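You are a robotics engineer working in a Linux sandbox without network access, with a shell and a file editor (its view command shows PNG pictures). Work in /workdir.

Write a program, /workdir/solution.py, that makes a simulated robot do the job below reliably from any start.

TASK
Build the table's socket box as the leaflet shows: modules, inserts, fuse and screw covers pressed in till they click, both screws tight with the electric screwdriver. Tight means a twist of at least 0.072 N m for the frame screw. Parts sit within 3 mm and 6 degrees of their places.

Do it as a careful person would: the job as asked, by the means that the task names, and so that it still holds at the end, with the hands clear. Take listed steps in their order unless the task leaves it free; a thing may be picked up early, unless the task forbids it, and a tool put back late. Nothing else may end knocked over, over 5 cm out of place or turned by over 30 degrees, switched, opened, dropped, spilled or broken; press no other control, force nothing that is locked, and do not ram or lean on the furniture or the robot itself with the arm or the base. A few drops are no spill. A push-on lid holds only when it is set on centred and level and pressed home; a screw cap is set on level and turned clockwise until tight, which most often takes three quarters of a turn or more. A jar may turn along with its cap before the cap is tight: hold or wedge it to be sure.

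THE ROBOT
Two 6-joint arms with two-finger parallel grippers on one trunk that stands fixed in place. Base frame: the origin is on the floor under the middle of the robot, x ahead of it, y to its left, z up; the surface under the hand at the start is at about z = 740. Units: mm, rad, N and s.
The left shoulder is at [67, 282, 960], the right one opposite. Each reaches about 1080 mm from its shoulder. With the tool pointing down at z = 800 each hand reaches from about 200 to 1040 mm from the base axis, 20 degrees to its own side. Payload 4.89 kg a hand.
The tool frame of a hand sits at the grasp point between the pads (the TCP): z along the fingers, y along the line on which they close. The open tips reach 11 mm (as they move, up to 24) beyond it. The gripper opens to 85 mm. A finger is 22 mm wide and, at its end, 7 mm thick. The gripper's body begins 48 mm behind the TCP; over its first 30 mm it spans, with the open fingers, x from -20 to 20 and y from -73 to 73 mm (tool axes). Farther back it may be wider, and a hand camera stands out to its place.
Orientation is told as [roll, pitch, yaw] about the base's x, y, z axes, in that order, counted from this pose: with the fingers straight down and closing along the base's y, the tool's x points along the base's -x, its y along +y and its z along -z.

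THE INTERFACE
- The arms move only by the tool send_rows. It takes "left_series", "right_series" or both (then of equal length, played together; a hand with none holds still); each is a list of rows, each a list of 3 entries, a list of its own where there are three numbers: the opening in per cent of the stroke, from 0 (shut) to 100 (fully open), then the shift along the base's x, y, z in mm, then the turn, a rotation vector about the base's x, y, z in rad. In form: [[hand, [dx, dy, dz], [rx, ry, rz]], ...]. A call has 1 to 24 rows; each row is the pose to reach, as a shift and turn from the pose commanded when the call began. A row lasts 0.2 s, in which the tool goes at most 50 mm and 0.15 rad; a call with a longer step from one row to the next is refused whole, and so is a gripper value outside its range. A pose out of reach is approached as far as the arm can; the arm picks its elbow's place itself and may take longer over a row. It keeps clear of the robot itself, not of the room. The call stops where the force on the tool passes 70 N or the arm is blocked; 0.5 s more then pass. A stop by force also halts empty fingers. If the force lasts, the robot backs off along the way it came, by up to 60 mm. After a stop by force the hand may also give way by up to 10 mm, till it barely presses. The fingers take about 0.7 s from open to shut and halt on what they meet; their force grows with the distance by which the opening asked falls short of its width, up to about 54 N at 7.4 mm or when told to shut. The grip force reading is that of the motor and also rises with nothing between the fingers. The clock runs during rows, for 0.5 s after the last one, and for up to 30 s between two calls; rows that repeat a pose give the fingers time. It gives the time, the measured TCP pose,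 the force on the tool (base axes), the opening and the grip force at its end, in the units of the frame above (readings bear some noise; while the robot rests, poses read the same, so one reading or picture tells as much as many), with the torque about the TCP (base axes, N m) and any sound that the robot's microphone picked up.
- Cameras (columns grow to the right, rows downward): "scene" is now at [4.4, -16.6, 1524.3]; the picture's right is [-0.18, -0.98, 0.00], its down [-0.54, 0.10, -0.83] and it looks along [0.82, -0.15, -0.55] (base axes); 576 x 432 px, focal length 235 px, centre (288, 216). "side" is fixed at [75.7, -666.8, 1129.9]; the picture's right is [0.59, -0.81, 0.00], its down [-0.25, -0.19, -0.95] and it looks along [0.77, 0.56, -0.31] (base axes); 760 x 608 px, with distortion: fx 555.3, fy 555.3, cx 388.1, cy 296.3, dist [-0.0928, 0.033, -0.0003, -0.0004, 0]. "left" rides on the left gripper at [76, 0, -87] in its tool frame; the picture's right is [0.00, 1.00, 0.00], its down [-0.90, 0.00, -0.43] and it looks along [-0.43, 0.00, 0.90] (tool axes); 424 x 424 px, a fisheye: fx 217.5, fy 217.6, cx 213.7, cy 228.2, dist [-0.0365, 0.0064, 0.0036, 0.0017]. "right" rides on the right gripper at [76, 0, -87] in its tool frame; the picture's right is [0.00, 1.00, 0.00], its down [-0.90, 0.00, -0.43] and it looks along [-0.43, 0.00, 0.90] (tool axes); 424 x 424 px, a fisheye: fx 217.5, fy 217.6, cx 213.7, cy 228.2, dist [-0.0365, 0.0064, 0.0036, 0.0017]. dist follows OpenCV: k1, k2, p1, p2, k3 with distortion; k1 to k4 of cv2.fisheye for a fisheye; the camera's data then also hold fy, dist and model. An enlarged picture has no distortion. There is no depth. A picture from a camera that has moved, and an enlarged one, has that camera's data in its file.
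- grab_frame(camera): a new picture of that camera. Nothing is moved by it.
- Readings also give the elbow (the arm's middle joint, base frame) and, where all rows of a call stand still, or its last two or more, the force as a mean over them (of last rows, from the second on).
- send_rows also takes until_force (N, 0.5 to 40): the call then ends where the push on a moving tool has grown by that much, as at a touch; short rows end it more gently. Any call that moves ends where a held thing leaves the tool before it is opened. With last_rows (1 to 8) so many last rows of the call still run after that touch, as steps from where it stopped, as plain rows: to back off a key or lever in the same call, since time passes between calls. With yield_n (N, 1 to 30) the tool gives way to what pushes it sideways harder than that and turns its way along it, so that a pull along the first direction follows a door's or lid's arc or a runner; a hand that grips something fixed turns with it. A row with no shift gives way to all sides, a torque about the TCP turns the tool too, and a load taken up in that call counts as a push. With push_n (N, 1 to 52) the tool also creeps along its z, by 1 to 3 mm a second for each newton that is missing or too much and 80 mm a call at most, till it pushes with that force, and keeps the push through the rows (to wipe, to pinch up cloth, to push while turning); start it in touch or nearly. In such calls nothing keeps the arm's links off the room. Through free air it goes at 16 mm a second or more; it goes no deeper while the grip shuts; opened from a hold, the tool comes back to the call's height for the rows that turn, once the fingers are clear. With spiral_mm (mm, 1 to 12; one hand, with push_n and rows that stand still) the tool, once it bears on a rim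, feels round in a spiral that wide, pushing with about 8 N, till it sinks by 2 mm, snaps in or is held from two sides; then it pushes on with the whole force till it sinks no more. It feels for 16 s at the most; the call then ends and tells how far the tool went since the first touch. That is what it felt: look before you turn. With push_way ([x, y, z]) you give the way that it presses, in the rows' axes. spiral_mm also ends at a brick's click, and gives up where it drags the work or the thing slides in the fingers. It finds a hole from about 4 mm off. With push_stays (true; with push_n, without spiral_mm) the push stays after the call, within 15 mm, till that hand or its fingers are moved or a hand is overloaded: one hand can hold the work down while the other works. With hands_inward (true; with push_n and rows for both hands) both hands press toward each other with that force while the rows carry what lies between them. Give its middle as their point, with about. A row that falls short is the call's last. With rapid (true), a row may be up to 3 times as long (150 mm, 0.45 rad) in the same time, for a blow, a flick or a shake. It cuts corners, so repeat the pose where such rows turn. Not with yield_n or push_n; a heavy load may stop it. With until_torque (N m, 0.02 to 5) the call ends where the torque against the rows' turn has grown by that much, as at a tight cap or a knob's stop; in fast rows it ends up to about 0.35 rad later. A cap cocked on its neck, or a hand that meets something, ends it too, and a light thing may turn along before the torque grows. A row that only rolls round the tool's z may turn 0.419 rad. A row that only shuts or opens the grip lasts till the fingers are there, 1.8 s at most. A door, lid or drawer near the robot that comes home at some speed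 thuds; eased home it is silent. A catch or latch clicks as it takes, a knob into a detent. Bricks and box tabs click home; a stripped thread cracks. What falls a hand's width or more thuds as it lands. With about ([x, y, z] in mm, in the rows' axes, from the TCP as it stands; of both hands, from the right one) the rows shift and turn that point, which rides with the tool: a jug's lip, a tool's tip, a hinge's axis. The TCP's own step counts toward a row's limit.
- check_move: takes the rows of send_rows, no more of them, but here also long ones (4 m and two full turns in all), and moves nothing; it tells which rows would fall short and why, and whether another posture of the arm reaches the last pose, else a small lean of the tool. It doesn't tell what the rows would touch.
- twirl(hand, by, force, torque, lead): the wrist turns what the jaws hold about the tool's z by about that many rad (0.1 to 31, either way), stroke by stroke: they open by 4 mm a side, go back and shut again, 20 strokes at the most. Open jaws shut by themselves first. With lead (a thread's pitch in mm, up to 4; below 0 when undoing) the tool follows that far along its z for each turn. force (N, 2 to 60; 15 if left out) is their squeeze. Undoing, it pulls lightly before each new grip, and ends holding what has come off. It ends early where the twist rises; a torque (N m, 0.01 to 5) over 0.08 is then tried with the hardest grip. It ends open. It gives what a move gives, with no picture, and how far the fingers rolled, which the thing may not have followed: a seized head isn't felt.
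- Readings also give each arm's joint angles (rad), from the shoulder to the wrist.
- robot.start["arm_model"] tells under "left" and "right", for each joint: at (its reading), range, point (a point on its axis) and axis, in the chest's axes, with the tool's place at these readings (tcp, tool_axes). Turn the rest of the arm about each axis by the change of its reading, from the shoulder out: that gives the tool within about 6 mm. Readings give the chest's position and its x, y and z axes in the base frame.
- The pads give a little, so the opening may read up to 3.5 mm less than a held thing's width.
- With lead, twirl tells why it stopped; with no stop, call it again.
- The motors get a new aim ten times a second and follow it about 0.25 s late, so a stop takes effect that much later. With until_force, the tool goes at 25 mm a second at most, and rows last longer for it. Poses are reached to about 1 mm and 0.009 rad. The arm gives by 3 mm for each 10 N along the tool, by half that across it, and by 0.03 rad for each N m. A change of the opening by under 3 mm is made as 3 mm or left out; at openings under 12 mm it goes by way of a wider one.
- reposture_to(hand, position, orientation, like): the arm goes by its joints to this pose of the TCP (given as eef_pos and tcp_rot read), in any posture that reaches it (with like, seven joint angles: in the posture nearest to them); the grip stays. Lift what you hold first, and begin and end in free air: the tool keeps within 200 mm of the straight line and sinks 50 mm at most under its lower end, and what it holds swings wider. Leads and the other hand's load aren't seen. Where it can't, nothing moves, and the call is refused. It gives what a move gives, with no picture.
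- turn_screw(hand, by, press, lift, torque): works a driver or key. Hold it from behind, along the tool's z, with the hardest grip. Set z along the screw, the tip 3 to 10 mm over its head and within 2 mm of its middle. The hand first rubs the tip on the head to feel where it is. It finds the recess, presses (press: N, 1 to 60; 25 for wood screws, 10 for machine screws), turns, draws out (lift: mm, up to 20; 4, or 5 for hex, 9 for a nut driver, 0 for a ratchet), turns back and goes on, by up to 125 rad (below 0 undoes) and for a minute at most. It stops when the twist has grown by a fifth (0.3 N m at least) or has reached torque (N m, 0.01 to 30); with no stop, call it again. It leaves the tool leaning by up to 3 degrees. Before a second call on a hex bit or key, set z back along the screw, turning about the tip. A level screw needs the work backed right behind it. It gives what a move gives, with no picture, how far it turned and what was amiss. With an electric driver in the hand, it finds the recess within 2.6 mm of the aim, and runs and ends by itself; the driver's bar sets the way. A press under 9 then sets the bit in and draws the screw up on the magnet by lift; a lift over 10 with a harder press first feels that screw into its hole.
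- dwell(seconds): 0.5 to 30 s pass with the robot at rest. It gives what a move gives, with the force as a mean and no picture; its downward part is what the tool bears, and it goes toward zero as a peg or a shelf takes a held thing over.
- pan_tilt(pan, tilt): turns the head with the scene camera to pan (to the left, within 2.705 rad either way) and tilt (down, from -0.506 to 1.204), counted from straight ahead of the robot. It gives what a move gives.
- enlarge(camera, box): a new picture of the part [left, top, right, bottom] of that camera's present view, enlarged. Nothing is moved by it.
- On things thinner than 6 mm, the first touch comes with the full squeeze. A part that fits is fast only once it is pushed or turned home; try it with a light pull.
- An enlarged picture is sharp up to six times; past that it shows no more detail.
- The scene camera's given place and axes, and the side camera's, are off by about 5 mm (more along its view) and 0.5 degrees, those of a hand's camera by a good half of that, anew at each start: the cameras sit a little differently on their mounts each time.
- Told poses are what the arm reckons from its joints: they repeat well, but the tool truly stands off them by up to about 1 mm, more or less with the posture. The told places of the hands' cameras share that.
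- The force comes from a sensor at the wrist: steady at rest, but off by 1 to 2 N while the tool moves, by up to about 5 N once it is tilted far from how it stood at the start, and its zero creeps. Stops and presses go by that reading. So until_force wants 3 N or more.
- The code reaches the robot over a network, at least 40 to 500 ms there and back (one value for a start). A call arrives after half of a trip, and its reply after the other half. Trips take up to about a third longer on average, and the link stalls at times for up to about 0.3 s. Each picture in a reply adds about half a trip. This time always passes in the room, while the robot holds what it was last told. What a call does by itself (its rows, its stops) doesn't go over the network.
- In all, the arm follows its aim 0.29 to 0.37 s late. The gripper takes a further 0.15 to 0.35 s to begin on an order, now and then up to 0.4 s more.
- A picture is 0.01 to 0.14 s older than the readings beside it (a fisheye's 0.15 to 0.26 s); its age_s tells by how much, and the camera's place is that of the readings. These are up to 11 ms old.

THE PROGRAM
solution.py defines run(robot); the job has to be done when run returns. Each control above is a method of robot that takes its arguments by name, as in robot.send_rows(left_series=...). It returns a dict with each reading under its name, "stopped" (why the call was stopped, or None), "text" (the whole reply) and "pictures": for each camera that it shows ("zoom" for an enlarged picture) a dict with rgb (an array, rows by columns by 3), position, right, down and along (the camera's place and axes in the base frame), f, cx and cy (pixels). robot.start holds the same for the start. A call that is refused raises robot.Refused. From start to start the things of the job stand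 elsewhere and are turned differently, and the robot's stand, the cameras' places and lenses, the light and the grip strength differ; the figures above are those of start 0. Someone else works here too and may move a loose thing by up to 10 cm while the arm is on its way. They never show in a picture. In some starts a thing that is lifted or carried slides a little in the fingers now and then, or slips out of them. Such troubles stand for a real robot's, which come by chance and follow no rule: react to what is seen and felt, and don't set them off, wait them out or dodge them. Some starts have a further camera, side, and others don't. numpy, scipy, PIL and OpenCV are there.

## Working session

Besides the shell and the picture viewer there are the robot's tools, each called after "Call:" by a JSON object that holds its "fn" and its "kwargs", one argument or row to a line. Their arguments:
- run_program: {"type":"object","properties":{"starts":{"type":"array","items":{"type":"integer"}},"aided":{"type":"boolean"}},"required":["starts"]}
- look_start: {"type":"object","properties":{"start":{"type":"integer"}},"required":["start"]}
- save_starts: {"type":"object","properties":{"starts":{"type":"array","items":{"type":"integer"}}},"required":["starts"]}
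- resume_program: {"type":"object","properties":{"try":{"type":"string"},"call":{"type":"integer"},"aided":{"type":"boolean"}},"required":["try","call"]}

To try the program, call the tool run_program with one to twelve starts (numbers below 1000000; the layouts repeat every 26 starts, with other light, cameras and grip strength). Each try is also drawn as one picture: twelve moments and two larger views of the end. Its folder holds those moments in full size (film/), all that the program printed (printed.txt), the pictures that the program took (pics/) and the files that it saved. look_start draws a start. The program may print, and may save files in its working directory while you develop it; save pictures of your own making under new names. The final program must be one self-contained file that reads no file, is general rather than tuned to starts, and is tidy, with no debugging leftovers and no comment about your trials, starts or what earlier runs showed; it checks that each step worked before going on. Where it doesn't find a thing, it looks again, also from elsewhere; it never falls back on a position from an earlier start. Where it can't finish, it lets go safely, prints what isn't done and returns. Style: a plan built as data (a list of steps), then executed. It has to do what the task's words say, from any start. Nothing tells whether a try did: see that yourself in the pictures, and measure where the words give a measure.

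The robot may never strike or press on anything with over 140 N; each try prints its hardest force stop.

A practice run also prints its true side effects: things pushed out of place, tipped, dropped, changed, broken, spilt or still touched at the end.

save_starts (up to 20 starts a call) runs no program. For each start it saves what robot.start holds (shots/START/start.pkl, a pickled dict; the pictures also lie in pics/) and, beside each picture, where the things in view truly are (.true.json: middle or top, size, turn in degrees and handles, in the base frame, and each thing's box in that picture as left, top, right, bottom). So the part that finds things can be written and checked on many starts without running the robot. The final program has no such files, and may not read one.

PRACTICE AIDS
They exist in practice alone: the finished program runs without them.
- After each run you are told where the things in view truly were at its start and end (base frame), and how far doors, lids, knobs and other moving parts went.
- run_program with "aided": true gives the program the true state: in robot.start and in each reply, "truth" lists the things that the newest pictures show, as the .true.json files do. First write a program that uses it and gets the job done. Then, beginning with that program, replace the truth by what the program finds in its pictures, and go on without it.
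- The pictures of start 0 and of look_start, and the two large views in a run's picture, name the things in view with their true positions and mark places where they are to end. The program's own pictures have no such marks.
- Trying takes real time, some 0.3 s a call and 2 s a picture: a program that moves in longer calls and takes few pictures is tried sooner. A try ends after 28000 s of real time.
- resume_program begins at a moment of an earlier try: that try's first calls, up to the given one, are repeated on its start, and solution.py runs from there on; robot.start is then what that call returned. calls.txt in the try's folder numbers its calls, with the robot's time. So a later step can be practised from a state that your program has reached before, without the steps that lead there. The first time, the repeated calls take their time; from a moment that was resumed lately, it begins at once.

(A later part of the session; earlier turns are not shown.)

```bash
cd /workdir && cat src/40_vision.py src/50_motion.py
```

```text
# ----------------------------------------------------------------------------
# Vision: laying shapes over pictures
# ----------------------------------------------------------------------------

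def sample(image, pixels):
    """The image's values at these pixels, which have the form (rows, columns, 2)."""
    return cv2.remap(image, np.float32(pixels), None, cv2.INTER_LINEAR, borderMode=cv2.BORDER_REPLICATE)


# Tint (log of red and of blue over green), its tolerance, and the range of the log brightness,
# all in a light that gives the table its usual green and the brightness 1.
TABLE_GREEN = np.array([0.86, 1.0, 0.87])
COLOURS = {
    "table": (-0.15, -0.14, 0.07, -0.9, 0.4), "aluminium": (-0.03, 0.0, 0.08, -0.8, 2.0),
    "white": (-0.01, -0.03, 0.08, -0.15, 2.0), "grey": (-0.03, 0.01, 0.08, -0.9, 0.15),
    "black": (0.0, 0.01, 0.13, -4.0, 0.0), "hole": (0.0, -0.1, 0.5, -5.0, -0.45),
    "steel": (-0.08, -0.07, 0.14, -3.0, 2.0),
    "beige": (0.08, -0.22, 0.1, -0.6, 0.7), "wood": (0.2, -0.42, 0.14, -1.1, 0.5),
    "teal": (-0.85, 0.0, 0.15, -1.5, 0.5), "green": (-0.65, -0.5, 0.15, -1.6, 0.4),
    "blue": (-0.45, 0.52, 0.17, -1.5, 0.5), "purple": (0.2, 0.45, 0.17, -1.6, 0.4),
    "yellow": (0.12, -1.05, 0.17, -1.2, 0.6), "orange": (0.6, -0.78, 0.2, -1.2, 0.6),
    "red": (1.0, -0.08, 0.2, -1.3, 0.6),
}


def table_colour(rgb, expected):
    """The colour of the table in this picture: that of the pixels with about the expected tint."""
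    pixels = cv2.blur(rgb, (3, 3))[::4, ::4].reshape(-1, 3) + 3.0
    tint = np.log(pixels / expected)
    alike = np.linalg.norm(tint - tint.mean(1, keepdims=True), axis=1) < 0.06
    return np.median(pixels[alike], 0) if alike.mean() > 0.1 else expected


def colour_map(picture, name):
    """How well each pixel has this colour, from 0 to 1."""
    if name.startswith("not "):
        return 1 - colour_map(picture, name[4:])
    cache = picture.cache
    if "tint" not in cache:
        even = (cv2.GaussianBlur(np.float32(picture.rgb), (0, 0), 0.8) + 3) * np.float32(
            TABLE_GREEN / table_colour(picture.rgb, picture.table))
        cache["tint"], cache["light"] = np.log(even[..., ::2] / even[..., 1:2]), np.log(even.mean(2))
    if name not in cache:
        *usual, tolerance, darkest, lightest = COLOURS[name]
        usual, tint, light = np.float32(usual), cache["tint"], cache["light"]
        if usual @ usual > 0.22:        # glare and shade pale or deepen a strong colour
            usual = usual * np.clip(tint @ usual / (usual @ usual), 0.55, 1.5)[..., None]
        match = np.clip(2 - 1.5 * np.linalg.norm(tint - usual, axis=2) / tolerance, 0, 1)
        match *= np.clip(0.5 + 5 * np.minimum(light - darkest, lightest - light), 0, 1)
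        if name == "steel":             # it mirrors the table, and shows by its glints and shades
            patchy = np.abs(light - cv2.medianBlur(light, 5)) + np.abs(light - cv2.blur(light, (11, 11)))
            match *= np.clip(cv2.blur(patchy, (3, 3)) / 0.06 - 0.5, 0, 1)
        cache[name] = match
    return cache[name]


def hand_boxes(opening):
    """The gripper as boxes in the tool frame, for what it hides."""
    half, tip, boxes = opening / 2, tip_length(opening), Boxes.between((-38, -42, -130), (32, 42, -62))
    boxes += Boxes.between((-20, -30, -70), (20, 30, -48))
    for sign in (-1, 1):
        boxes += Boxes.between((-11, sign * (half + 0.3), tip - 38), (11, sign * (half + 7.5), tip - 1))
        boxes += Boxes.between((-8, sign * (half + 7), tip - 38), (8, sign * (half + 13.5), tip - 4))
        boxes += Boxes.between((-19, sign * (half - 1), tip - 56), (19, sign * (half + 30), tip - 38))
        boxes += Boxes.between((-19, sign * (half * 0.4 + 2), -70), (19, sign * (half + 40), tip - 56))
    return boxes


class View:
    """A picture together with what stands in the way in it."""

    def __init__(self, picture, others=Boxes()):
        self.picture = picture
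        self.blockers = (others + hand_boxes(picture.opening).moved(picture.tool)).grown(0.5)

    def _shown(self, shape, place, local, normals):
        """Which of these surface points of the placed shape are in sight."""
        points, eye = apply(place, local), self.picture.eye
        shown = self.picture.inside(self.picture.project(points))
        blockers = self.blockers.near(np.vstack([points[shown], eye]), 0)
        shown[shown] = ~(shape.boxes.grown(-0.2).hide((local + 0.4 * normals)[shown], point_of(inverse(place), eye))
                         | blockers.hide(points[shown], eye))
        return shown

    def outline(self, shape, place):
        """The shape's visible edges: their points, their normals in the picture, their weights."""
        centres, ways, first, second, radius, clear = np.split(shape.edges, (3, 6, 9, 12, 13), 1)
        sight = unit(point_of(inverse(place), self.picture.eye) - centres)
        a, b = (first * sight).sum(1, keepdims=True), (second * sight).sum(1, keepdims=True)
        crease = (a > 0) & (b > 0)
        normals = unit(np.where(crease, first + second, first * abs(b) + second * abs(a)))
        weights = np.where(crease, clear * (np.minimum(a, b) > 0.12), 1.0 * ((a > 0) | (b > 0)))[:, 0]
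        keep = (weights > 0.05) & (np.abs((ways * sight).sum(1)) < 0.95)
        local = centres + radius * normals
        keep[keep] = self._shown(shape, place, local[keep], (normals * (1 + radius))[keep])
        points = apply(place, local[keep])
        along = unit(self.picture.project(points + ways[keep] @ place[:3, :3].T) - self.picture.project(points))
        return points, along[:, ::-1] * (1, -1), weights[keep]

    def spots(self, shape, place):
        """The shape's visible spots of colour."""
        local, normals = shape.spots[:, :3], shape.spots[:, 3:]
        keep = (unit(point_of(inverse(place), self.picture.eye) - local) * normals).sum(1) > 0.3
        keep[keep] = self._shown(shape, place, local[keep], normals[keep])
        return apply(place, local[keep]), shape.colours[keep]

    def tells(self, shape, place):
        """For each of the shape's visible tells, how well it has its colour."""
        eye = point_of(inverse(place), self.picture.eye)
        return [look_up(colour_map(self.picture, colour)[None], 0, self.picture.project(point_of(place, point)))
                for point, normal, colour in shape.tells
                if unit(eye - point) @ normal > 0.25 and self._shown(shape, place, point[None], normal[None])[0]]

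    def edge_offsets(self, pixels, across, reach):
        """How far along `across` the nearest good edge lies from each pixel, and how clear it is."""
        if "smooth" not in self.picture.cache:
            self.picture.cache["smooth"] = cv2.GaussianBlur(np.float32(self.picture.rgb), (0, 0), 0.7)
        offsets = np.arange(-math.ceil(reach) - 2, math.ceil(reach) + 2.1, 0.5)
        lines = pixels[:, None] + offsets[:, None] * across[:, None]
        along = (across[:, ::-1] * (1, -1))[:, None]
        profile = sum(sample(self.picture.cache["smooth"], lines + k * along) for k in (-2, 0, 2)) / 3
        slope = np.linalg.norm(profile[:, 4:] - profile[:, :-4], axis=2)
        contrast = slope / (profile[:, 2:-2].mean(2) + 40)
        offsets = offsets[2:-2]
        peak = np.zeros(slope.shape, bool)
        peak[:, 1:-1] = (slope[:, 1:-1] >= slope[:, :-2]) & (slope[:, 1:-1] > slope[:, 2:])
        clarity = peak * contrast ** 2 / (contrast ** 2 + 0.09 ** 2)
        best = (clarity * contrast ** 0.3 * np.exp(-(offsets / reach) ** 2))[:, 1:-1].argmax(1) + 1
        rows = np.arange(len(pixels))
        before, top, after = (slope[rows, best + k] for k in (-1, 0, 1))
        fraction = np.clip(0.5 * (after - before) / np.maximum(2 * top - before - after, 1e-6), -1, 1)
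        return offsets[best] + 0.5 * fraction, clarity[rows, best]


def firmness(axis, slide, spin, lift, lean):
    """Weights for a thing that lies against a plane: it may slide and spin in it, but hardly leave it."""
    normal = np.outer(axis, axis)
    weights = np.zeros((6, 6))
    weights[:3, :3] = normal / lift ** 2 + (np.eye(3) - normal) / slide ** 2
    weights[3:, 3:] = normal / spin ** 2 + (np.eye(3) - normal) / lean ** 2
    return weights


def fit(sights, guess, prior, reaches=(6, 4, 3, 2, 2), expected=None):
    """Moves a shape from the guess till its edges lie on those of the pictures.

    sights: pairs of a view and the shape that it shows. Gives the pose and the share of the
    edges that were found.
    """
    place, support, pivot = guess, 0.0, None
    expected = guess if expected is None else expected
    for reach in reaches:
        outlines = [(view, *view.outline(shape, place)) for view, shape in sights]
        outlines = [outline for outline in outlines if len(outline[1]) > 5]
        if not outlines:
            return guess, 0.0
        if pivot is None:
            pivot = point_of(inverse(place), np.vstack([outline[1] for outline in outlines]).mean(0))
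        middle, rows = point_of(place, pivot), []
        for view, points, across, weights in outlines:
            picture = view.picture
            pixels = picture.project(points)
            offsets, clarity = view.edge_offsets(pixels, across, reach)
            slopes = np.stack([((picture.project(points + 0.01 * e) - pixels) * across).sum(1) / 0.01
                               for e in (X, Y, Z)], 1)
            noise = math.hypot(0.4, 0.05 * picture.scale(middle))
            rows.append(np.column_stack([slopes, np.cross(points - middle, slopes), offsets]) / noise)
            rows[-1] = np.column_stack([rows[-1], weights, clarity])
        rows = np.vstack(rows)
        jacobian, offsets, weights, clarity = rows[:, :6], rows[:, 6], rows[:, 7], rows[:, 8]
        astray = np.concatenate([point_of(expected, pivot) - middle,
                                 turn_vector(expected[:3, :3] @ place[:3, :3].T)])
        twist = np.zeros(6)
        for width in (2.0 * reach, 1.2 * reach, 0.7 * reach, 0.7 * reach):
            trust = weights * clarity / (1 + ((offsets - jacobian @ twist) / width) ** 2) ** 2
            weighted = jacobian.T * trust * min(1, 60 / weights.sum())
            twist = np.linalg.solve(weighted @ jacobian + prior, weighted @ offsets + prior @ astray)
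        place = twisted(place, twist, middle)
        support = np.average(clarity / (1 + ((offsets - jacobian @ twist) / 3) ** 4), weights=weights)
    return place, support


def edge_maps(picture, spread):
    """For eight directions, how clear an edge runs within `spread` pixels of each pixel."""
    if ("edges", spread) not in picture.cache:
        smooth = cv2.GaussianBlur(np.float32(picture.rgb), (0, 0), 0.8)
        slopes = np.stack([cv2.Sobel(smooth, -1, *order) / 4 for order in ((1, 0), (0, 1))], -1)
        energy = (slopes ** 2).sum(-1)
        main = np.take_along_axis(slopes, energy.argmax(2)[..., None, None], 2)[:, :, 0]
        contrast = energy.sum(2) / (smooth.mean(2) + 40) ** 2
        angle, maps = np.arctan2(main[..., 1], main[..., 0]), []
        for k in range(8):
            clarity = contrast / (contrast + 0.14 ** 2) * np.cos(angle - np.float32(k * math.pi / 8)) ** 6
            clarity = cv2.dilate(clarity, np.ones((spread // 2 * 2 + 1,) * 2))
            maps.append(cv2.GaussianBlur(clarity, (0, 0), 0.3 + 0.35 * spread))
        picture.cache["edges", spread] = np.stack(maps)
    return picture.cache["edges", spread]


def look_up(maps, layers, pixels):
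    columns, rows = np.moveaxis(np.rint(pixels).astype(int), -1, 0)
    return maps[layers, rows.clip(0, maps.shape[1] - 1), columns.clip(0, maps.shape[2] - 1)]


def search(sights, places, shifts, step):
    """Tries every one of the places with every shift, and gives the pose that matches best."""
    best, most = places[0], -1.0
    for place in places:
        edges, colours = [np.zeros((len(shifts), 0))], [np.zeros((len(shifts), 0))]
        for view, shape in sights:
            picture = view.picture
            points, across, weights = view.outline(shape, place)
            if len(points) > 5:
                few = np.flatnonzero(weights > 0.5)[::len(points) // 150 + 1]
                layers = np.rint(np.arctan2(across[few, 1], across[few, 0]) * 8 / math.pi).astype(int) % 8
                spread = min((1, 2, 4, 8), key=lambda n: abs(n - step * picture.scale(points.mean(0))))
                pixels = picture.project(points[few] + shifts[:, None])
                edges.append(look_up(edge_maps(picture, spread), layers, pixels))
            points, names = view.spots(shape, place)
            for name in set(names):
                pixels = picture.project(points[names == name][::len(points) // 80 + 1] + shifts[:, None])
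                colours.append(look_up(colour_map(picture, name)[None], 0, pixels))
        scores = sum(found.sum(1) / (found.shape[1] + 2) for found in map(np.hstack, (edges, colours)))
        if scores.max() > most:
            best, most = shifted(place, shifts[scores.argmax()]), scores.max()
    return best


def grid(axes, reach, step):
    """Shifts along these axes, up to `reach` either way."""
    steps = np.linspace(-reach, reach, 2 * math.ceil(reach / step) + 1)
    return np.array(list(itertools.product(steps, repeat=len(axes)))) @ np.array(axes)


def colour_share(sights, place, only=None):
    """The share of the shape's visible spots (or of those of one colour) that look as they should."""
    found = [np.zeros(0)]
    for view, shape in sights:
        points, names = view.spots(shape, place)
        for name in set(names) & {only} if only else set(names):
            pixels = view.picture.project(points[names == name])
            found.append(look_up(colour_map(view.picture, name)[None], 0, pixels))
    found = np.concatenate(found)
    return found.sum() / (len(found) + 0.5)


def locate(shape, guess, views, reach, swing, axis=Z, lift=1.0, lean=0.005):
    """Finds a shape that may be `reach` mm and `swing` rad from the guess, square to the axis.

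    Gives its pose, and a score from 0 to 1 for how well the pictures bear it out.
    """
    sights = [(view, shape) for view in views]
    points = np.vstack([view.outline(shape, guess)[0] for view in views] + [np.zeros((0, 3))])
    if len(points) < 10:
        return guess, 0.0
    middle = points.mean(0)
    size = np.linalg.norm(np.cross(points - middle, axis), axis=1).mean() * 1.3
    finest = 1.5 / max(view.picture.scale(middle) for view in views)
    first = unit(np.cross(axis, guess[:3, np.abs(axis @ guess[:3, :3]).argmin()]))
    place, step = guess, max(reach / 8, finest, size * swing / 40)
    while True:
        angles = grid([[1]], min(swing, math.pi), 1.5 * step / size)
        places = [twisted(place, np.concatenate([np.zeros(3), angle * axis]), middle) for angle in angles]
        place = search(sights, places, grid([first, np.cross(axis, first)], reach, step), step)
        if step < 2.5 * finest:
            break
        reach, swing, step = 1.5 * step, min(swing, 2 * step / size), max(step / 3, finest)
    place, support = fit(sights, place, firmness(axis, 3.0, 3.0 / size, min(lift, shape.size / 80), lean))
    glare = 0.4 if finest < 0.5 else 0.0        # from close by, glare may wash out a thing's colour
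    return place, math.sqrt(support * max(colour_share(sights, place), glare))


def locate_held(shape, guess, views):
    """Finds a shape between the fingers, where it may have slid and swung; gives its pose and support."""
    sights, picture = [(view, shape) for view in views], views[0].picture
    closing, slack = picture.tool[:3, 1], max(1, gap(picture.tool, guess)[0] / 40)
    snug = firmness(closing, 0.1, 0.001, 0.1, 0.001) / slack ** 2
    place, support = fit(sights, guess, snug)
    if support < 0.7:
        across = unit(np.cross(closing, guess[:3, 3] - picture.eye))
        nearby = search(sights, [guess], grid([across], 2, 0.2), 0.2)
        place, support = max((place, support), fit(sights, nearby, snug, expected=guess), key=lambda pair: pair[1])
    if support < 0.7:
        slid, _ = locate(shape, guess, views, 9, min(0.35, 25 / shape.size), closing, 0.1, 0.001)
        slid, better = fit(sights, slid, firmness(closing, 1, 0.02, 0.1, 0.001), (3, 2, 2), guess)
        if better > max(support + 0.15, 0.65):
            return slid, better
    return place, support


def locate_in(pictures, others, shape, guess, swing):
    """Locates a shape in those of the pictures that show most of it."""
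    views = [View(picture, others) for picture in pictures]
    shown = np.array([len(view.outline(shape, guess)[0]) for view in views])
    order = [k for k in np.argsort(-shown)[:2 if shape.size < 150 else 6] if shown[k] > 0.3 * shown.max()]
    return locate(shape, guess, [views[k] for k in order], min(4 + shape.size / 9, 16), swing)


class TopView:
    """The table as seen from above, put together from several pictures."""
    CELL = 2.0
    ORIGIN, CELLS = np.array([480.0, -760.0]), (380, 760)

    def __init__(self, pictures, known):
        self.pictures, self.known = pictures, known
        self.clear = [self._clear(picture) for picture in pictures]
        table, self.coverage = self.colour("table", TABLE)
        self.bare = table > 0.5
        _, patches = cv2.connectedComponents(cv2.morphologyEx(np.uint8(self.bare), cv2.MORPH_OPEN, np.ones((11, 11))))
        largest = np.bincount(patches.ravel(), patches.ravel() > 0).argmax()
        self.on_table = cv2.fillConvexPoly(np.zeros(self.CELLS, np.uint8),
                                           cv2.convexHull(cv2.findNonZero(np.uint8(patches == largest))), 1)

    def _clear(self, picture):
        """The pixels that show neither the hand nor a thing that is known already."""
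        clear = np.ones(picture.rgb.shape[:2], np.float32)
        for corners in (self.known.grown(2) + hand_boxes(picture.opening).moved(picture.tool)).corners():
            if ((corners - picture.eye) @ picture.place[:3, 2]).min() > 5:
                cv2.fillConvexPoly(clear, cv2.convexHull(np.int32(picture.project(corners))), 0)
        return clear

    def colour(self, name, level):
        """For each cell, how well it has this colour, and how many pictures show it."""
        to_base = np.array([[0, self.CELL, self.ORIGIN[0]], [self.CELL, 0, self.ORIGIN[1]], [0, 0, level]])
        total = np.zeros(self.CELLS + (2,), np.float32)
        for picture, clear in zip(self.pictures, self.clear):
            lens = np.array([[picture.f, 0, picture.centre[0]], [0, picture.f, picture.centre[1]], Z])
            warp = lens @ picture.place[:3, :3].T @ (to_base - np.outer(picture.eye, Z))
            layers = cv2.GaussianBlur(np.dstack([colour_map(picture, name) * clear, clear]), (0, 0),
                                      0.4 * self.CELL * picture.f / (picture.eye[2] - level))
            ahead = warp[2, 0] * np.arange(self.CELLS[1]) + warp[2, 1] * np.arange(self.CELLS[0])[:, None]
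            total += (ahead + warp[2, 2] > 0)[..., None] * cv2.warpPerspective(
                layers, warp, self.CELLS[::-1], flags=cv2.INTER_LINEAR | cv2.WARP_INVERSE_MAP)
        return total[..., 0] / np.maximum(total[..., 1], 0.5), total[..., 1]

    def candidates(self, kind, shape, rest, count):
        """The poses at which the table shows a patch of the shape's main colour and its form, and how well."""
        points, normals, height = shape.spots[:, :3], shape.spots[:, 3:], kind.height(rest)
        shown = (normals @ rest[2] > 0.3) & ~shape.boxes.grown(-0.2).hide(points + 0.4 * normals, 1e5 * rest[2])
        name = Counter(shape.colours[shown]).most_common(1)[0][0]
        spots = points[shown & (shape.colours == name)] @ rest.T
        colour, _ = self.colour(name, TABLE + height + spots[:, 2].mean())
        size, moat = np.linalg.norm(spots[:, :2], axis=1).max(), 2 + 2 * shape.spacing + 0.3 * height
        half = math.ceil((size + moat + 8) / self.CELL)
        best, headings = np.zeros(self.CELLS, np.float32), np.zeros(self.CELLS)
        for angle in np.arange(0, math.tau, min(8 / size, 0.5)):
            inner = np.zeros((2 * half + 1,) * 2, np.float32)
            np.add.at(inner, tuple(np.int32(np.rint((spots @ turn(angle * Z).T)[:, :2] / self.CELL) + half).T), 1)
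            away = cv2.distanceTransform(np.uint8(inner == 0), cv2.DIST_L2, 3) * self.CELL
            outer = (away > moat) & (away < moat + 8)
            match = cv2.filter2D(colour, -1, inner / inner.sum() - 0.7 * outer / outer.sum(),
                                 borderType=cv2.BORDER_CONSTANT)
            headings[match > best] = angle
            best = np.maximum(best, match)
        if height < 6:      # what is so low has bare table all round it
            ring = cv2.circle(np.zeros((17, 17), np.float32), (8, 8), 8, 1)
            best *= cv2.filter2D(np.float32(self.bare), -1, ring / ring.sum())
        best *= cv2.erode(self.on_table, np.ones((5, 25)), borderValue=0) | (size > 100)
        for _ in range(count):
            cell = np.unravel_index(best.argmax(), best.shape)
            if best[cell] < 0.15:
                return
            spot = [*(self.ORIGIN + self.CELL * np.array(cell)), TABLE + height]
            yield pose(spot, turn(headings[cell] * Z) @ rest), best[cell]
            cv2.circle(best, (int(cell[1]), int(cell[0])), int(min(size, 30) / self.CELL + 4), 0, -1)

    def find(self, kind, shape):
        """The best match for this shape in the pictures: its pose and its score."""
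        best, most = (None, 0.0), 0.0
        for rest in kind.rests[:1]:
            for guess, match in self.candidates(kind, shape, rest, 3):
                if match > most:
                    place, score = locate_in(self.pictures, self.known, shape, guess, kind.swing(guess))
                    if score * match > most and score > kind.seen:
                        best, most = (place, score), score * match
        return best


def calibrate(arm):
    """Finds where the hand's camera truly sits, by the open fingers in its picture."""
    picture = arm.photo(point_of(arm.tool, (0, 0, 0)), 62)
    mount = picture.place = inverse(picture.tool) @ picture.place
    view = View(picture)
    view.blockers = Boxes()
    sights = [(view, finger_shape())]
    fingers = search(sights, [pose()], grid([X, Y, Z], 10, 0.9), 0.9)
    fingers, support = fit(sights, fingers, firmness(Z, 3, 0.004, 3, 0.004), expected=pose())
    if support > 0.8:
        arm.camera_fix = inverse(arm.mount) @ inverse(fingers) @ mount
    return support > 0.8


# ----------------------------------------------------------------------------
# Moving clear of things
# ----------------------------------------------------------------------------

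ROOM_HALF_WIDTH = 770.0


def balls_floor(tool, balls):
    """The height of the hand's lowest point."""
    return (apply(tool, balls[:, :3])[:, 2] - balls[:, 3]).min()


def gaps(centres, radii, boxes):
    """For each set of balls, how near it comes to a box, to the table or to the room's sides."""
    if not centres.size:
        return np.zeros(centres.shape[:-2])
    nearest = np.minimum(centres[..., 2] - TABLE, ROOM_HALF_WIDTH - np.abs(centres[..., 1]))
    limit = (nearest - radii).min(-1, keepdims=True).clip(0, 36) + radii
    return (np.minimum(nearest, boxes.near(centres, limit.max()).distance(centres, limit)) - radii).min(-1)


def clearance(side, tools, balls, boxes):
    """How near the arm comes to things at each tool pose; minus infinity where it doesn't reach."""
    posture = Posture(side, tools)
    ok, out = posture.ok, np.full(len(tools), -np.inf)
    out[ok] = np.minimum(gaps(apply(tools[ok], balls[:, :3]), balls[:, 3], boxes),
                         gaps(posture.centres[ok], posture.radii, boxes))
    return out


def route(side, start, goal, balls, boxes, height):
    """Rows that lead to the goal clear of everything, slowly where things are near.

    On its way across, the hand keeps `height` mm over the table, above things that may have been moved.
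    """
    ends = np.stack([start, goal])
    rolls, room = Posture(side, ends).roll, clearance(side, ends, balls, boxes).clip((-40, -3), 12)
    turning = abs(rolls[1] - rolls[0]) + np.linalg.norm(goal[:3, 2] - start[:3, 2])
    homeward = unit((ARM_BASE * [1, SIDES[side], 1] - ends[:, :3, 3]) * [1, 1, 0])
    detours = itertools.product((0, 12, 25, 45, 70, 110, 160, 230, 300), (0, 25, 70, 150, 260))
    for rise, pull in sorted(detours, key=lambda detour: detour[0] + 1.2 * detour[1]):
        over = ends[:, :3, 3] + pull * homeward
        over[:, 2] = np.maximum(over[:, 2], max(over[:, 2].min(), TABLE + height) + rise)
        corners = np.stack([start[:3, 3], *over, goal[:3, 3]])
        lengths = np.linalg.norm(np.diff(corners, axis=0), axis=1) + [1e-3, 120 * turning + 1e-3, 1e-3]
        marks = np.concatenate([[0], lengths.cumsum()])
        along = np.linspace(0, marks[-1], int(marks[-1] / 4) + 2)
        share = np.interp(along, marks, (0, 0, 1, 1))
        places = np.stack([np.interp(along, marks, column) for column in corners.T], 1)
        tools = rolled_tools(side, places, start[:3, 2] + share[:, None] * (goal[:3, 2] - start[:3, 2]),
                             rolls[0] + share * (rolls[1] - rolls[0]))
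        wanted = np.minimum(np.minimum(room[0] + 0.15 * along, room[1] + 0.15 * along[::-1]), 12) - 1
        check = (along > 8) if not Posture(side, start).ok else along >= 0
        if (clearance(side, tools[check][::5], balls, boxes) < wanted[check][::5]).any():
            continue
        free = clearance(side, tools, balls, boxes)
        if (free >= wanted)[check].all():
            steps = np.linalg.norm(np.diff(places, axis=0), axis=1)
            turns = np.linalg.norm(turn_vector(tools[1:, :3, :3] @ tools[:-1, :3, :3].swapaxes(1, 2)), axis=1)
            pace = np.clip(1.2 * np.maximum(free[1:], 0), 10, 42)
            time = np.concatenate([[0], np.maximum(steps / pace, turns / 0.115).cumsum()])
            rows = np.searchsorted(time, np.linspace(0, time[-1], math.ceil(time[-1]) + 1)[1:-1])
            return [*tools[rows], goal, goal]
    return None


@lru_cache(None)
def leanings():
    """Tool axes in every direction, upright or leaning about the fingers' closing line."""
    yaws, tilts = np.radians(np.arange(0, 360, 15)), np.radians(np.arange(-45, 61, 15))
    return (turn(yaws[:, None] * Z)[:, None] @ turn(tilts[:, None] * Y) @ DOWN).reshape(-1, 3, 3)
```

```bash
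cd /workdir && cat src/55_bench.py src/60_grasp.py
```

```text
# ----------------------------------------------------------------------------
# The bench: what is known about the things, and how to go and look at them
# ----------------------------------------------------------------------------

THINGS = ["leaflet", "stand", "driver", "housing", "frame", "block", "switch", "mains 1", "mains 2",
          "charger", "grey carrier", "beige carrier", "inlet", "grommet", "fuse", "blue insert",
          "yellow insert", "purple insert", "green insert", "cover 1", "cover 2", "screw 1", "screw 2"]
DRIVER_SEAT = pose([0, 0, 82.5 - BIT])
LOOKING_DISTANCE = 165.0


class Thing:
    """One thing on the table. Once it sits in another, or in a hand, it goes where that one goes."""

    def __init__(self, name):
        self.name, self.kind = name, KINDS[name.rstrip(" 12")]
        self.base, self.seat = None, None
        self.keyed = False      # whether it must keep its heading, although it looks the same either way
        self.clicked = False

    @property
    def place(self):
        return self.seat if self.base is None else self.base.place @ self.seat

    @property
    def root(self):
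        return self if self.base is None else self.base.root

    def alike(self):
        return self.kind.alike()[:1 if self.keyed else None]

    def put(self, place, base=None):
        self.base, self.seat = base, place if base is None else inverse(base.place) @ place

    def is_on(self, other):
        return self is other or isinstance(self.base, Thing) and self.base.is_on(other)


class Bench:
    def __init__(self, robot):
        self.arms = {side: Arm(robot, side) for side in SIDES}
        self.things = {name: Thing(name) for name in THINGS}
        self.top = None

    def __getitem__(self, name):
        return self.things[name]

    def boxes(self, *without):
        """The bulk of all known things but these, and what sits on them."""
        known = [thing for thing in self.things.values()
                 if thing.seat is not None and not any(map(thing.is_on, without))]
        return sum((thing.kind.shape.boxes.moved(thing.place) for thing in known), Boxes())

    def whole(self, thing):
        """The thing's shape together with all that sits on it."""
        shape = Shape(thing.kind.shape.spacing).add(thing.kind.shape, pose())
        for other in self.things.values():
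            if other.base is thing:
                shape.add(self.whole(other), other.seat)
        return shape

    def travel(self, arm, goal):
        """Takes the hand to the goal through free air; the other arm keeps out of the way."""
        for other in self.arms.values():
            if other is not arm:
                self.park(other)
        self._go(arm, goal)

    def spread(self, arm, opening):
        """Opens or shuts the empty hand, where there is room for that."""
        balls = np.vstack([hand_balls(round(arm.opening)), hand_balls(opening)])
        if abs(arm.opening - opening) > 1:
            if clearance(arm.side, arm.aim[None], balls, self.boxes())[0] < 3:
                self.park(arm)
            arm.grip(opening)

    def park(self, arm):
        self._go(arm, pose([460, -450 * SIDES[arm.side], 1050], DOWN))

    def _go(self, arm, goal):
        distance, angle = gap(goal, arm.aim)
        if distance < 1 and angle < 0.01:
            return
        balls, boxes = hand_balls(round(arm.opening)), self.boxes(arm.held)
        if arm.held:
            load = apply(arm.held.seat, self.whole(arm.held).boxes.points())
            balls = np.vstack([balls, np.pad(load, ((0, 0), (0, 1)))])
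        rows = route(arm.side, arm.aim, goal, balls, boxes, 0 if arm.held else 90)
        if rows is None:
            raise Trouble(f"the {arm.side} arm finds no free way")
        near = sum(distance < 45 and angle < 0.01 for distance, angle in (gap(row, goal) for row in rows[1:]))
        near *= balls_floor(goal, balls) < TABLE + 70       # low down, it may meet a thing that has been moved
        if not (arm.send(rows[:len(rows) - near]) and arm.send(rows[len(rows) - near:], until_force=9)):
            raise Trouble(f"the {arm.side} arm did not get through ({arm.stopped})")
        if gap(arm.tool, goal)[0] > 2.5:
            arm.reach(goal)

    def _overview(self, offset):
        """Pictures of the whole table from above; the cameras are set up on the way."""
        pictures = []
        for side, arm in self.arms.items():
            stations = [(770, 0.0, 715, y) for y in (520, 312, 104)] + [(900, 0.25, 955, y) for y in (104, 312, 520)]
            taken, ready = [], arm.table is not None
            self.spread(arm, STROKE)
            for x, lean, target, y in stations:
                y = offset - y * SIDES[side]
                self.travel(arm, pose([x - abs(offset) / 2, y, 1035], turn(-lean * Y) @ DOWN))
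                ready = ready or calibrate(arm)
                taken.append(arm.photo(np.array([target, y, TABLE + 10]), 165))
            arm.table = np.median([picture.rgb[120:300:4, 120:300:4] for picture in taken], (0, 1, 2)) + 3
            for picture in taken:
                picture.table, picture.place = arm.table, arm.camera(picture.tool)
            pictures += taken
        return pictures

    def survey(self, offset=0.0):
        """Finds every loose thing: first where it was, else anywhere on the table."""
        pictures = self._overview(offset)
        self.top = TopView(pictures, Boxes())
        loose = [thing for thing in self.things.values() if thing.base is None]
        for thing in loose:
            if thing.seat is not None:
                place, score = locate_in(pictures, self.boxes(thing), self.whole(thing), thing.place,
                                         min(thing.kind.swing(thing.place), 0.1))
                thing.put(place if score > thing.kind.seen else None)
        for thing in loose:
            if thing.name == "driver" and thing.seat is None:
                stand = self["stand"]
                stand.put(stand.place @ stand.kind.alike()[int(stand.place[1, 0] > 0)])
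                thing.put(stand.place @ DRIVER_SEAT, stand)
            elif thing.seat is None:
                place, score = TopView(pictures, self.boxes()).find(thing.kind, self.whole(thing))
                note(f"found {thing.name} {score:.2f}") if score < 0.6 else None
                thing.put(place)

    def viewpoint(self, thing, points, directions, used=()):
        """An arm, its pose and one of the points to see the thing at, as nearly as can be from its direction."""
        boxes, others, best = self.boxes(), self.boxes(thing), (np.inf, None)
        for (side, arm), angle in itertools.product(self.arms.items(), (0.4, 0.15)):
            sight = np.array([-math.sin(angle), 0, math.cos(angle)])
            for point, direction in zip(points, directions):
                eyes = point - LOOKING_DISTANCE * leanings() @ sight
                tools = pose(eyes - leanings() @ arm.mount[:3, 3], leanings())
                costs = (np.arccos((unit(eyes - point) @ direction).clip(-1, 1)) + 0.1 * (arm.aim[0, 3] < 500)
                         + 0.03 * np.abs(Posture(side, tools).roll - Posture(side, arm.aim).roll)
                         + 0.1 * np.arccos(-tools[:, 2, 2].clip(-1, 1))
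                         + sum(1.0 * (np.linalg.norm(eyes - eye, axis=1) < 70) for eye in used))
                order = [k for k in np.argsort(costs) if costs[k] < best[0]]
                free = clearance(side, tools[order], hand_balls(STROKE), boxes) > 12
                corners = point + 6 * np.array([X, -X, Y, -Y])
                for k in itertools.compress(order, free):
                    if not others.near([point, eyes[k]], 6).hide(corners, eyes[k]).any():
                        best = costs[k], (arm, tools[k], point)
                        break
        if best[1] is None:
            raise Trouble(f"there is no place to see the {thing.name} from")
        return best[1]

    def inspect(self, thing):
        """Takes a close look at a loose thing: just where it lies, and which way round."""
        if thing.seat is None:
            raise Trouble(f"the {thing.name} is not in sight")
        kind, shape, used = thing.kind, self.whole(thing), []
        thing.put(kind.rested(thing.place))
        for _ in range(3):
            tells = [(point_of(thing.place, point), unit(thing.place[:3, :3] @ normal + Z))
                     for point, normal, _ in kind.shape.tells[:2] if thing.place[2, :3] @ normal > -0.5]
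            tells = tells or [(point_of(thing.place, shape.middle), Z)]
            arm, tool, point = self.viewpoint(thing, *zip(*tells), used)
            self.travel(arm, tool)
            points = [point_of(thing.place, shape.middle)] if shape.size < 100 else [
                point, *apply(thing.place, [-150 * X, 150 * X])]
            views = [View(arm.photo(point, min(shape.size / 2 + 10, 90)), self.boxes(thing)) for point in points]
            used.append(views[0].picture.eye)
            place, score = locate(shape, thing.place, views, 6, kind.swing(thing.place))
            note(f"  #{shot(f'inspect {thing.name} {score:.2f}', views[0], shape, thing.place, place)} inspect {thing.name} {score:.2f} {(place - thing.place)[:3, 3].round(1)} {true_of(arm, thing, place)}", 1 + (score > kind.seen + 0.1))
            if score < kind.seen:
                continue
            twins = [place, locate(shape, place @ pose(axes=kind.twin), views, 2, 0.02)[0]] if kind.shape.tells else [place]
            votes = [np.mean(views[0].tells(kind.shape, twin) or 0.5) for twin in twins]
            note(f"inspect {thing.name} {score:.2f} {np.round(votes, 2)}") if len(votes) > 1 and abs(votes[0] - votes[1]) < 0.7 else None
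            places = twins[np.argmax(votes)] @ kind.alike()[:None if kind.symmetry else 1]
            thing.put(min(places, key=lambda place: gap(place, thing.place)[1]))
            if len(votes) == 1 or abs(votes[0] - votes[1]) > 0.4:
                return
        raise Trouble(f"the {thing.name} is not where it was")

    def confirm(self, thing, pictures, reach=5.0):
        """Corrects the place of a thing that isn't held by these pictures, if it shows in them."""
        shape, views = self.whole(thing), [View(picture, self.boxes(thing)) for picture in pictures]
        if sum(len(view.outline(shape, thing.place)[0]) for view in views) < 25:
            return
        place, score = locate(shape, thing.place, views, reach, min(thing.kind.swing(thing.place), 0.1))
        if score < thing.kind.seen + 0.2:
            wider = locate(shape, thing.place, views, 20, min(thing.kind.swing(thing.place), 0.3))
            place, score = wider if wider[1] > score + 0.1 else (place, score)
        note(f"  #{shot(f'confirm {thing.name} {score:.2f}', views[0], shape, thing.place, place)} confirm {thing.name} {score:.2f} {(place - thing.place)[:3, 3].round(1)}", 1 + (score > thing.kind.seen + 0.1))
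        if score < thing.kind.seen:
            raise Trouble(f"the {thing.name} is not where it was")
        thing.put(place, thing.base)


# ----------------------------------------------------------------------------
# Choosing grasps. A part that can't be taken straight to its place is set down
# on the way, turned over or within the other arm's reach, and is taken anew
# ----------------------------------------------------------------------------

SPARE = 8.0         # how much wider than a part the fingers open to take it or to let it go
NIP = 2.7           # how far down the fingers reach on an insert that is to go all the way in with them
REGRASP_COST, FITTING_CARE = 1.2, 2.0


@dataclass
class Grasps:
    """Many grasps of one part: the tool's poses in the part's frame, the widths, and how poor each is."""
    tools: np.ndarray
    widths: np.ndarray
    costs: np.ndarray

    def __getitem__(self, which):
        return Grasps(self.tools[which], self.widths[which], self.costs[which])

    def __add__(self, other):
        return Grasps(*map(np.concatenate, zip(astuple(self), astuple(other))))


@lru_cache(None)
def grasp_balls(width):
    return np.vstack([hand_balls(width + SPARE), hand_balls(width)[:28]])


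@lru_cache(None)
def grasps_of(kind):
    rows = []
    for hold in kind.holds:
        face = np.array(list(itertools.product(*(np.arange(a, b + 0.5) for a, b in zip(hold.low, hold.high)))))
        middle, square = face.mean(0), np.cross(hold.closing, X if hold.closing[1] else Y)
        for sign, angle in itertools.product((1, -1), np.radians(np.arange(0, 360, 15))):
            axes = tool_axes(sign * hold.closing, turn(angle * hold.closing) @ square)
            across, _, along = ((face - middle) @ axes).T
            tips = along.min() + np.arange(1, 36, 0.5)
            for aside in (0, -3.5, 3.5, -7, 7):
                beyond = np.hypot(np.maximum(np.abs(across - aside) - 7, 0), np.maximum(along - tips[:, None] + 4, 0))
                shares = (beyond < 3.6).sum(1) / hold.area
                for share in (share for share in (0.65, 0.82, 1.0) if share <= shares.max()):
                    reach = tips[np.argmax(shares >= share)] - tip_length(hold.width)
                    rows.append((pose(middle + axes @ (aside, 0, reach), axes), hold.width,
                                 hold.cost + 2 * (1 - share) ** 2 + 0.01 * abs(aside)))
    grasps = Grasps(*map(np.array, zip(*rows)))
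    room = [(kind.shape.boxes.distance(apply(tool, balls[:, :3])) - balls[:, 3]).min()
            for tool, balls in zip(grasps.tools, (hand_balls(width + SPARE) for width in grasps.widths))]
    return grasps[np.array(room) > 1.5]


def nips_of(kind):
    """Grasps from straight above, by the top edge alone."""
    rows = [(pose((0, 0, kind.tops[0][2] - NIP + tip_length(hold.width)), tool_axes(sign * hold.closing, -Z)), hold.width, 0.0)
            for hold in kind.holds if not hold.closing[2] for sign in (1, -1)]
    return Grasps(*map(np.array, zip(*rows)))


def pose_costs(side, tools, balls, boxes, care=1.0):
    """How awkward each tool pose is: leaning, far off, near other things; infinite if it won't do."""
    costs, lean = np.full(tools.shape[:-2], np.inf), np.arccos(-tools[..., 2, 2].clip(-1, 1))
    fair = (lean < 1.1) & (np.abs(tools[..., 2, 1]) < 0.2)
    fair[fair] = Posture(side, shifted(tools[fair], 35 * Z)).ok
    room = clearance(side, tools[fair], balls, boxes.grown(1.0))
    posture = Posture(side, tools[fair])
    glance = np.maximum(0.75 - tools[fair][:, 2, :3] @ (0.6, 0, -0.8), 0)
    costs[fair] = np.where(room > 0.4, care * (0.5 * lean[fair] ** 2 + 2 * glance ** 2) + 0.6 / (room.clip(0, 15) + 1)
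                           + 0.3 * (np.maximum(posture.stretch - 770, 0) / 38) ** 2
                           + 0.02 * np.abs(posture.roll) + 2 * np.abs(tools[fair][:, 2, 1]), np.inf)
    return costs


def grasp_costs(side, places, grasps, boxes, care=1.0):
    """The cost of each grasp (last index) on a part at each of the places."""
    costs = np.empty(places.shape[:-2] + grasps.widths.shape)
    for width in np.unique(grasps.widths):
        which = grasps.widths == width
        tools = places[..., None, :, :] @ grasps.tools[which]
        costs[..., which] = pose_costs(side, tools, grasp_balls(width), boxes, care)
    return costs


@dataclass
class Move:
    """One arm takes a part from the source to the target, which is its goal or a stop on the way."""
    side: str
    grasp: Grasps
    source: np.ndarray
    target: np.ndarray
    arrives: bool
    cost: float


def free_places(bench, thing, rests, yaws):
    """Where the thing can stand on the table, clear of all else; and how much room it has there."""
    top, kind = bench.top, thing.kind
    cells = np.stack(np.meshgrid(*map(np.arange, top.CELLS), indexing="ij"), -1)
    ground = np.dstack([top.ORIGIN + top.CELL * cells, np.full(top.CELLS, TABLE + 5)])
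    room = np.minimum(bench.boxes(thing).distance(ground),
                      cv2.distanceTransform(top.on_table, cv2.DIST_L2, 3) * top.CELL)
    spots = ground[55:205:8, 160:600:8].reshape(-1, 3)
    way = thing.place[:3, np.abs(thing.place[2, :2]).argmin()]
    places = np.array([pose(spots + (kind.height(rest) - 5) * Z, turn((math.atan2(way[1], way[0]) + yaw) * Z) @ rest)
                       for rest in rests for yaw in yaws])
    under = (apply(places, kind.shape.boxes.corners().reshape(-1, 3) if kind.shape.size < 100
                   else kind.shape.boxes.points(40))[..., :2] - top.ORIGIN) / top.CELL
    return places, look_up(room[None], 0, under[..., ::-1]).min(-1)


def stops_on_the_way(bench, thing):
    """Poses in which the part may be set down: the roomiest in each square of the table."""
    places, room = free_places(bench, thing, thing.kind.rests, np.arange(12) * math.tau / 12)
    squares = (places[0, :, :2, 3] // (90, 110)) @ (100, 1)
    stops = []
    for square, (turned, free) in itertools.product(set(squares), zip(places, room)):
        free = np.where(squares == square, free, 0)
        stops += [turned[free.argmax()]] if free.max() > 12 else []
    return np.reshape(stops, (-1, 4, 4))


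def nearest_stop(bench, arm):
    """Where the arm can set down what it holds, with little effort."""
    thing = arm.held
    stops = (stops_on_the_way(bench, thing)[:, None] @ thing.kind.alike()).reshape(-1, 4, 4)
    tools = stops @ inverse(thing.seat)
    costs = (pose_costs(arm.side, shifted(tools, 3 * Z), grasp_balls(round(arm.opening)), bench.boxes(thing))
             + np.linalg.norm(tools[:, :3, 3] - arm.tool[:3, 3], axis=1) / 1000)
    if not np.isfinite(costs.min(initial=np.inf)):
        raise Trouble(f"there is no place to set the {thing.name} down")
    return stops[costs.argmin()]


def best_of_each(costs, grasps):
    """The best grasp from each direction."""
    order = [k for k in np.argsort(costs) if np.isfinite(costs[k])]
    _, first = np.unique(grasps.tools[order, :3, :3].round(2).reshape(-1, 9) + 0.0, axis=0, return_index=True)
    return np.array(order, int)[first]


def plan_move(bench, thing, goal, last=None):
    """The first of the moves that bring the thing to its goal, in one of the `last` grasps if these are given."""
    kind, boxes, grasps = thing.kind, bench.boxes(thing), grasps_of(thing.kind)
    unfit = np.zeros(len(grasps.costs))
    if last:
        grasps, unfit = grasps + last, np.append(unfit + np.inf, np.zeros(len(last.costs)))
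    sources, goals = thing.place @ thing.alike(), goal @ thing.alike()
    taking = np.array([grasp_costs(side, sources, grasps, boxes) + grasps.costs for side in SIDES])
    giving = np.array([grasp_costs(side, goals, grasps, boxes, FITTING_CARE) + grasps.costs + unfit for side in SIDES])
    direct = giving.min(1)
    onward = direct.copy()      # for each arm and grasp, the cost from having the part in hand to the end
    if (taking.min(1) + direct).min() > REGRASP_COST + 0.5:
        stops = stops_on_the_way(bench, thing)
        bare = np.array([pose([650, -400, TABLE + kind.height(rest)], rest) for rest in kind.rests])
        handy = (grasp_costs("right", bare, grasps, Boxes()) + grasps.costs).clip(0, 9).sum(0)
        few = np.unique(np.concatenate([best_of_each(costs, grasps) for costs in (
            np.where(handy < 9 * len(bare), handy, np.inf), taking.min((0, 1)), direct.min(0))]))
        halting = np.array([grasp_costs(side, stops, grasps[few], boxes) + grasps.costs[few] for side in SIDES])
        detour = sum(np.linalg.norm(stops[:, :3, 3] - end[:3, 3], axis=1) for end in (thing.place, goal)) / 3000
        for _ in range(3 if len(stops) else 0):
            from_stop = (halting + onward[:, None, few]).min((0, 2)) + detour + REGRASP_COST
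            by_stop = halting + from_stop[:, None]
            onward[:, few] = np.minimum(direct[:, few], by_stop.min(1))
    total = taking.min(1) + onward
    if not np.isfinite(total.min()):
        raise Trouble(f"there is no way to take the {thing.name} to its place")
    arm, k = np.unravel_index(total.argmin(), total.shape)
    arrives = onward[arm, k] == direct[arm, k]
    target = goals[giving[arm, :, k].argmin()] if arrives else stops[by_stop[arm, :, few.searchsorted(k)].argmin()]
    return Move(list(SIDES)[arm], grasps[k], sources[taking[arm, :, k].argmin()], target, arrives, total.min())
```

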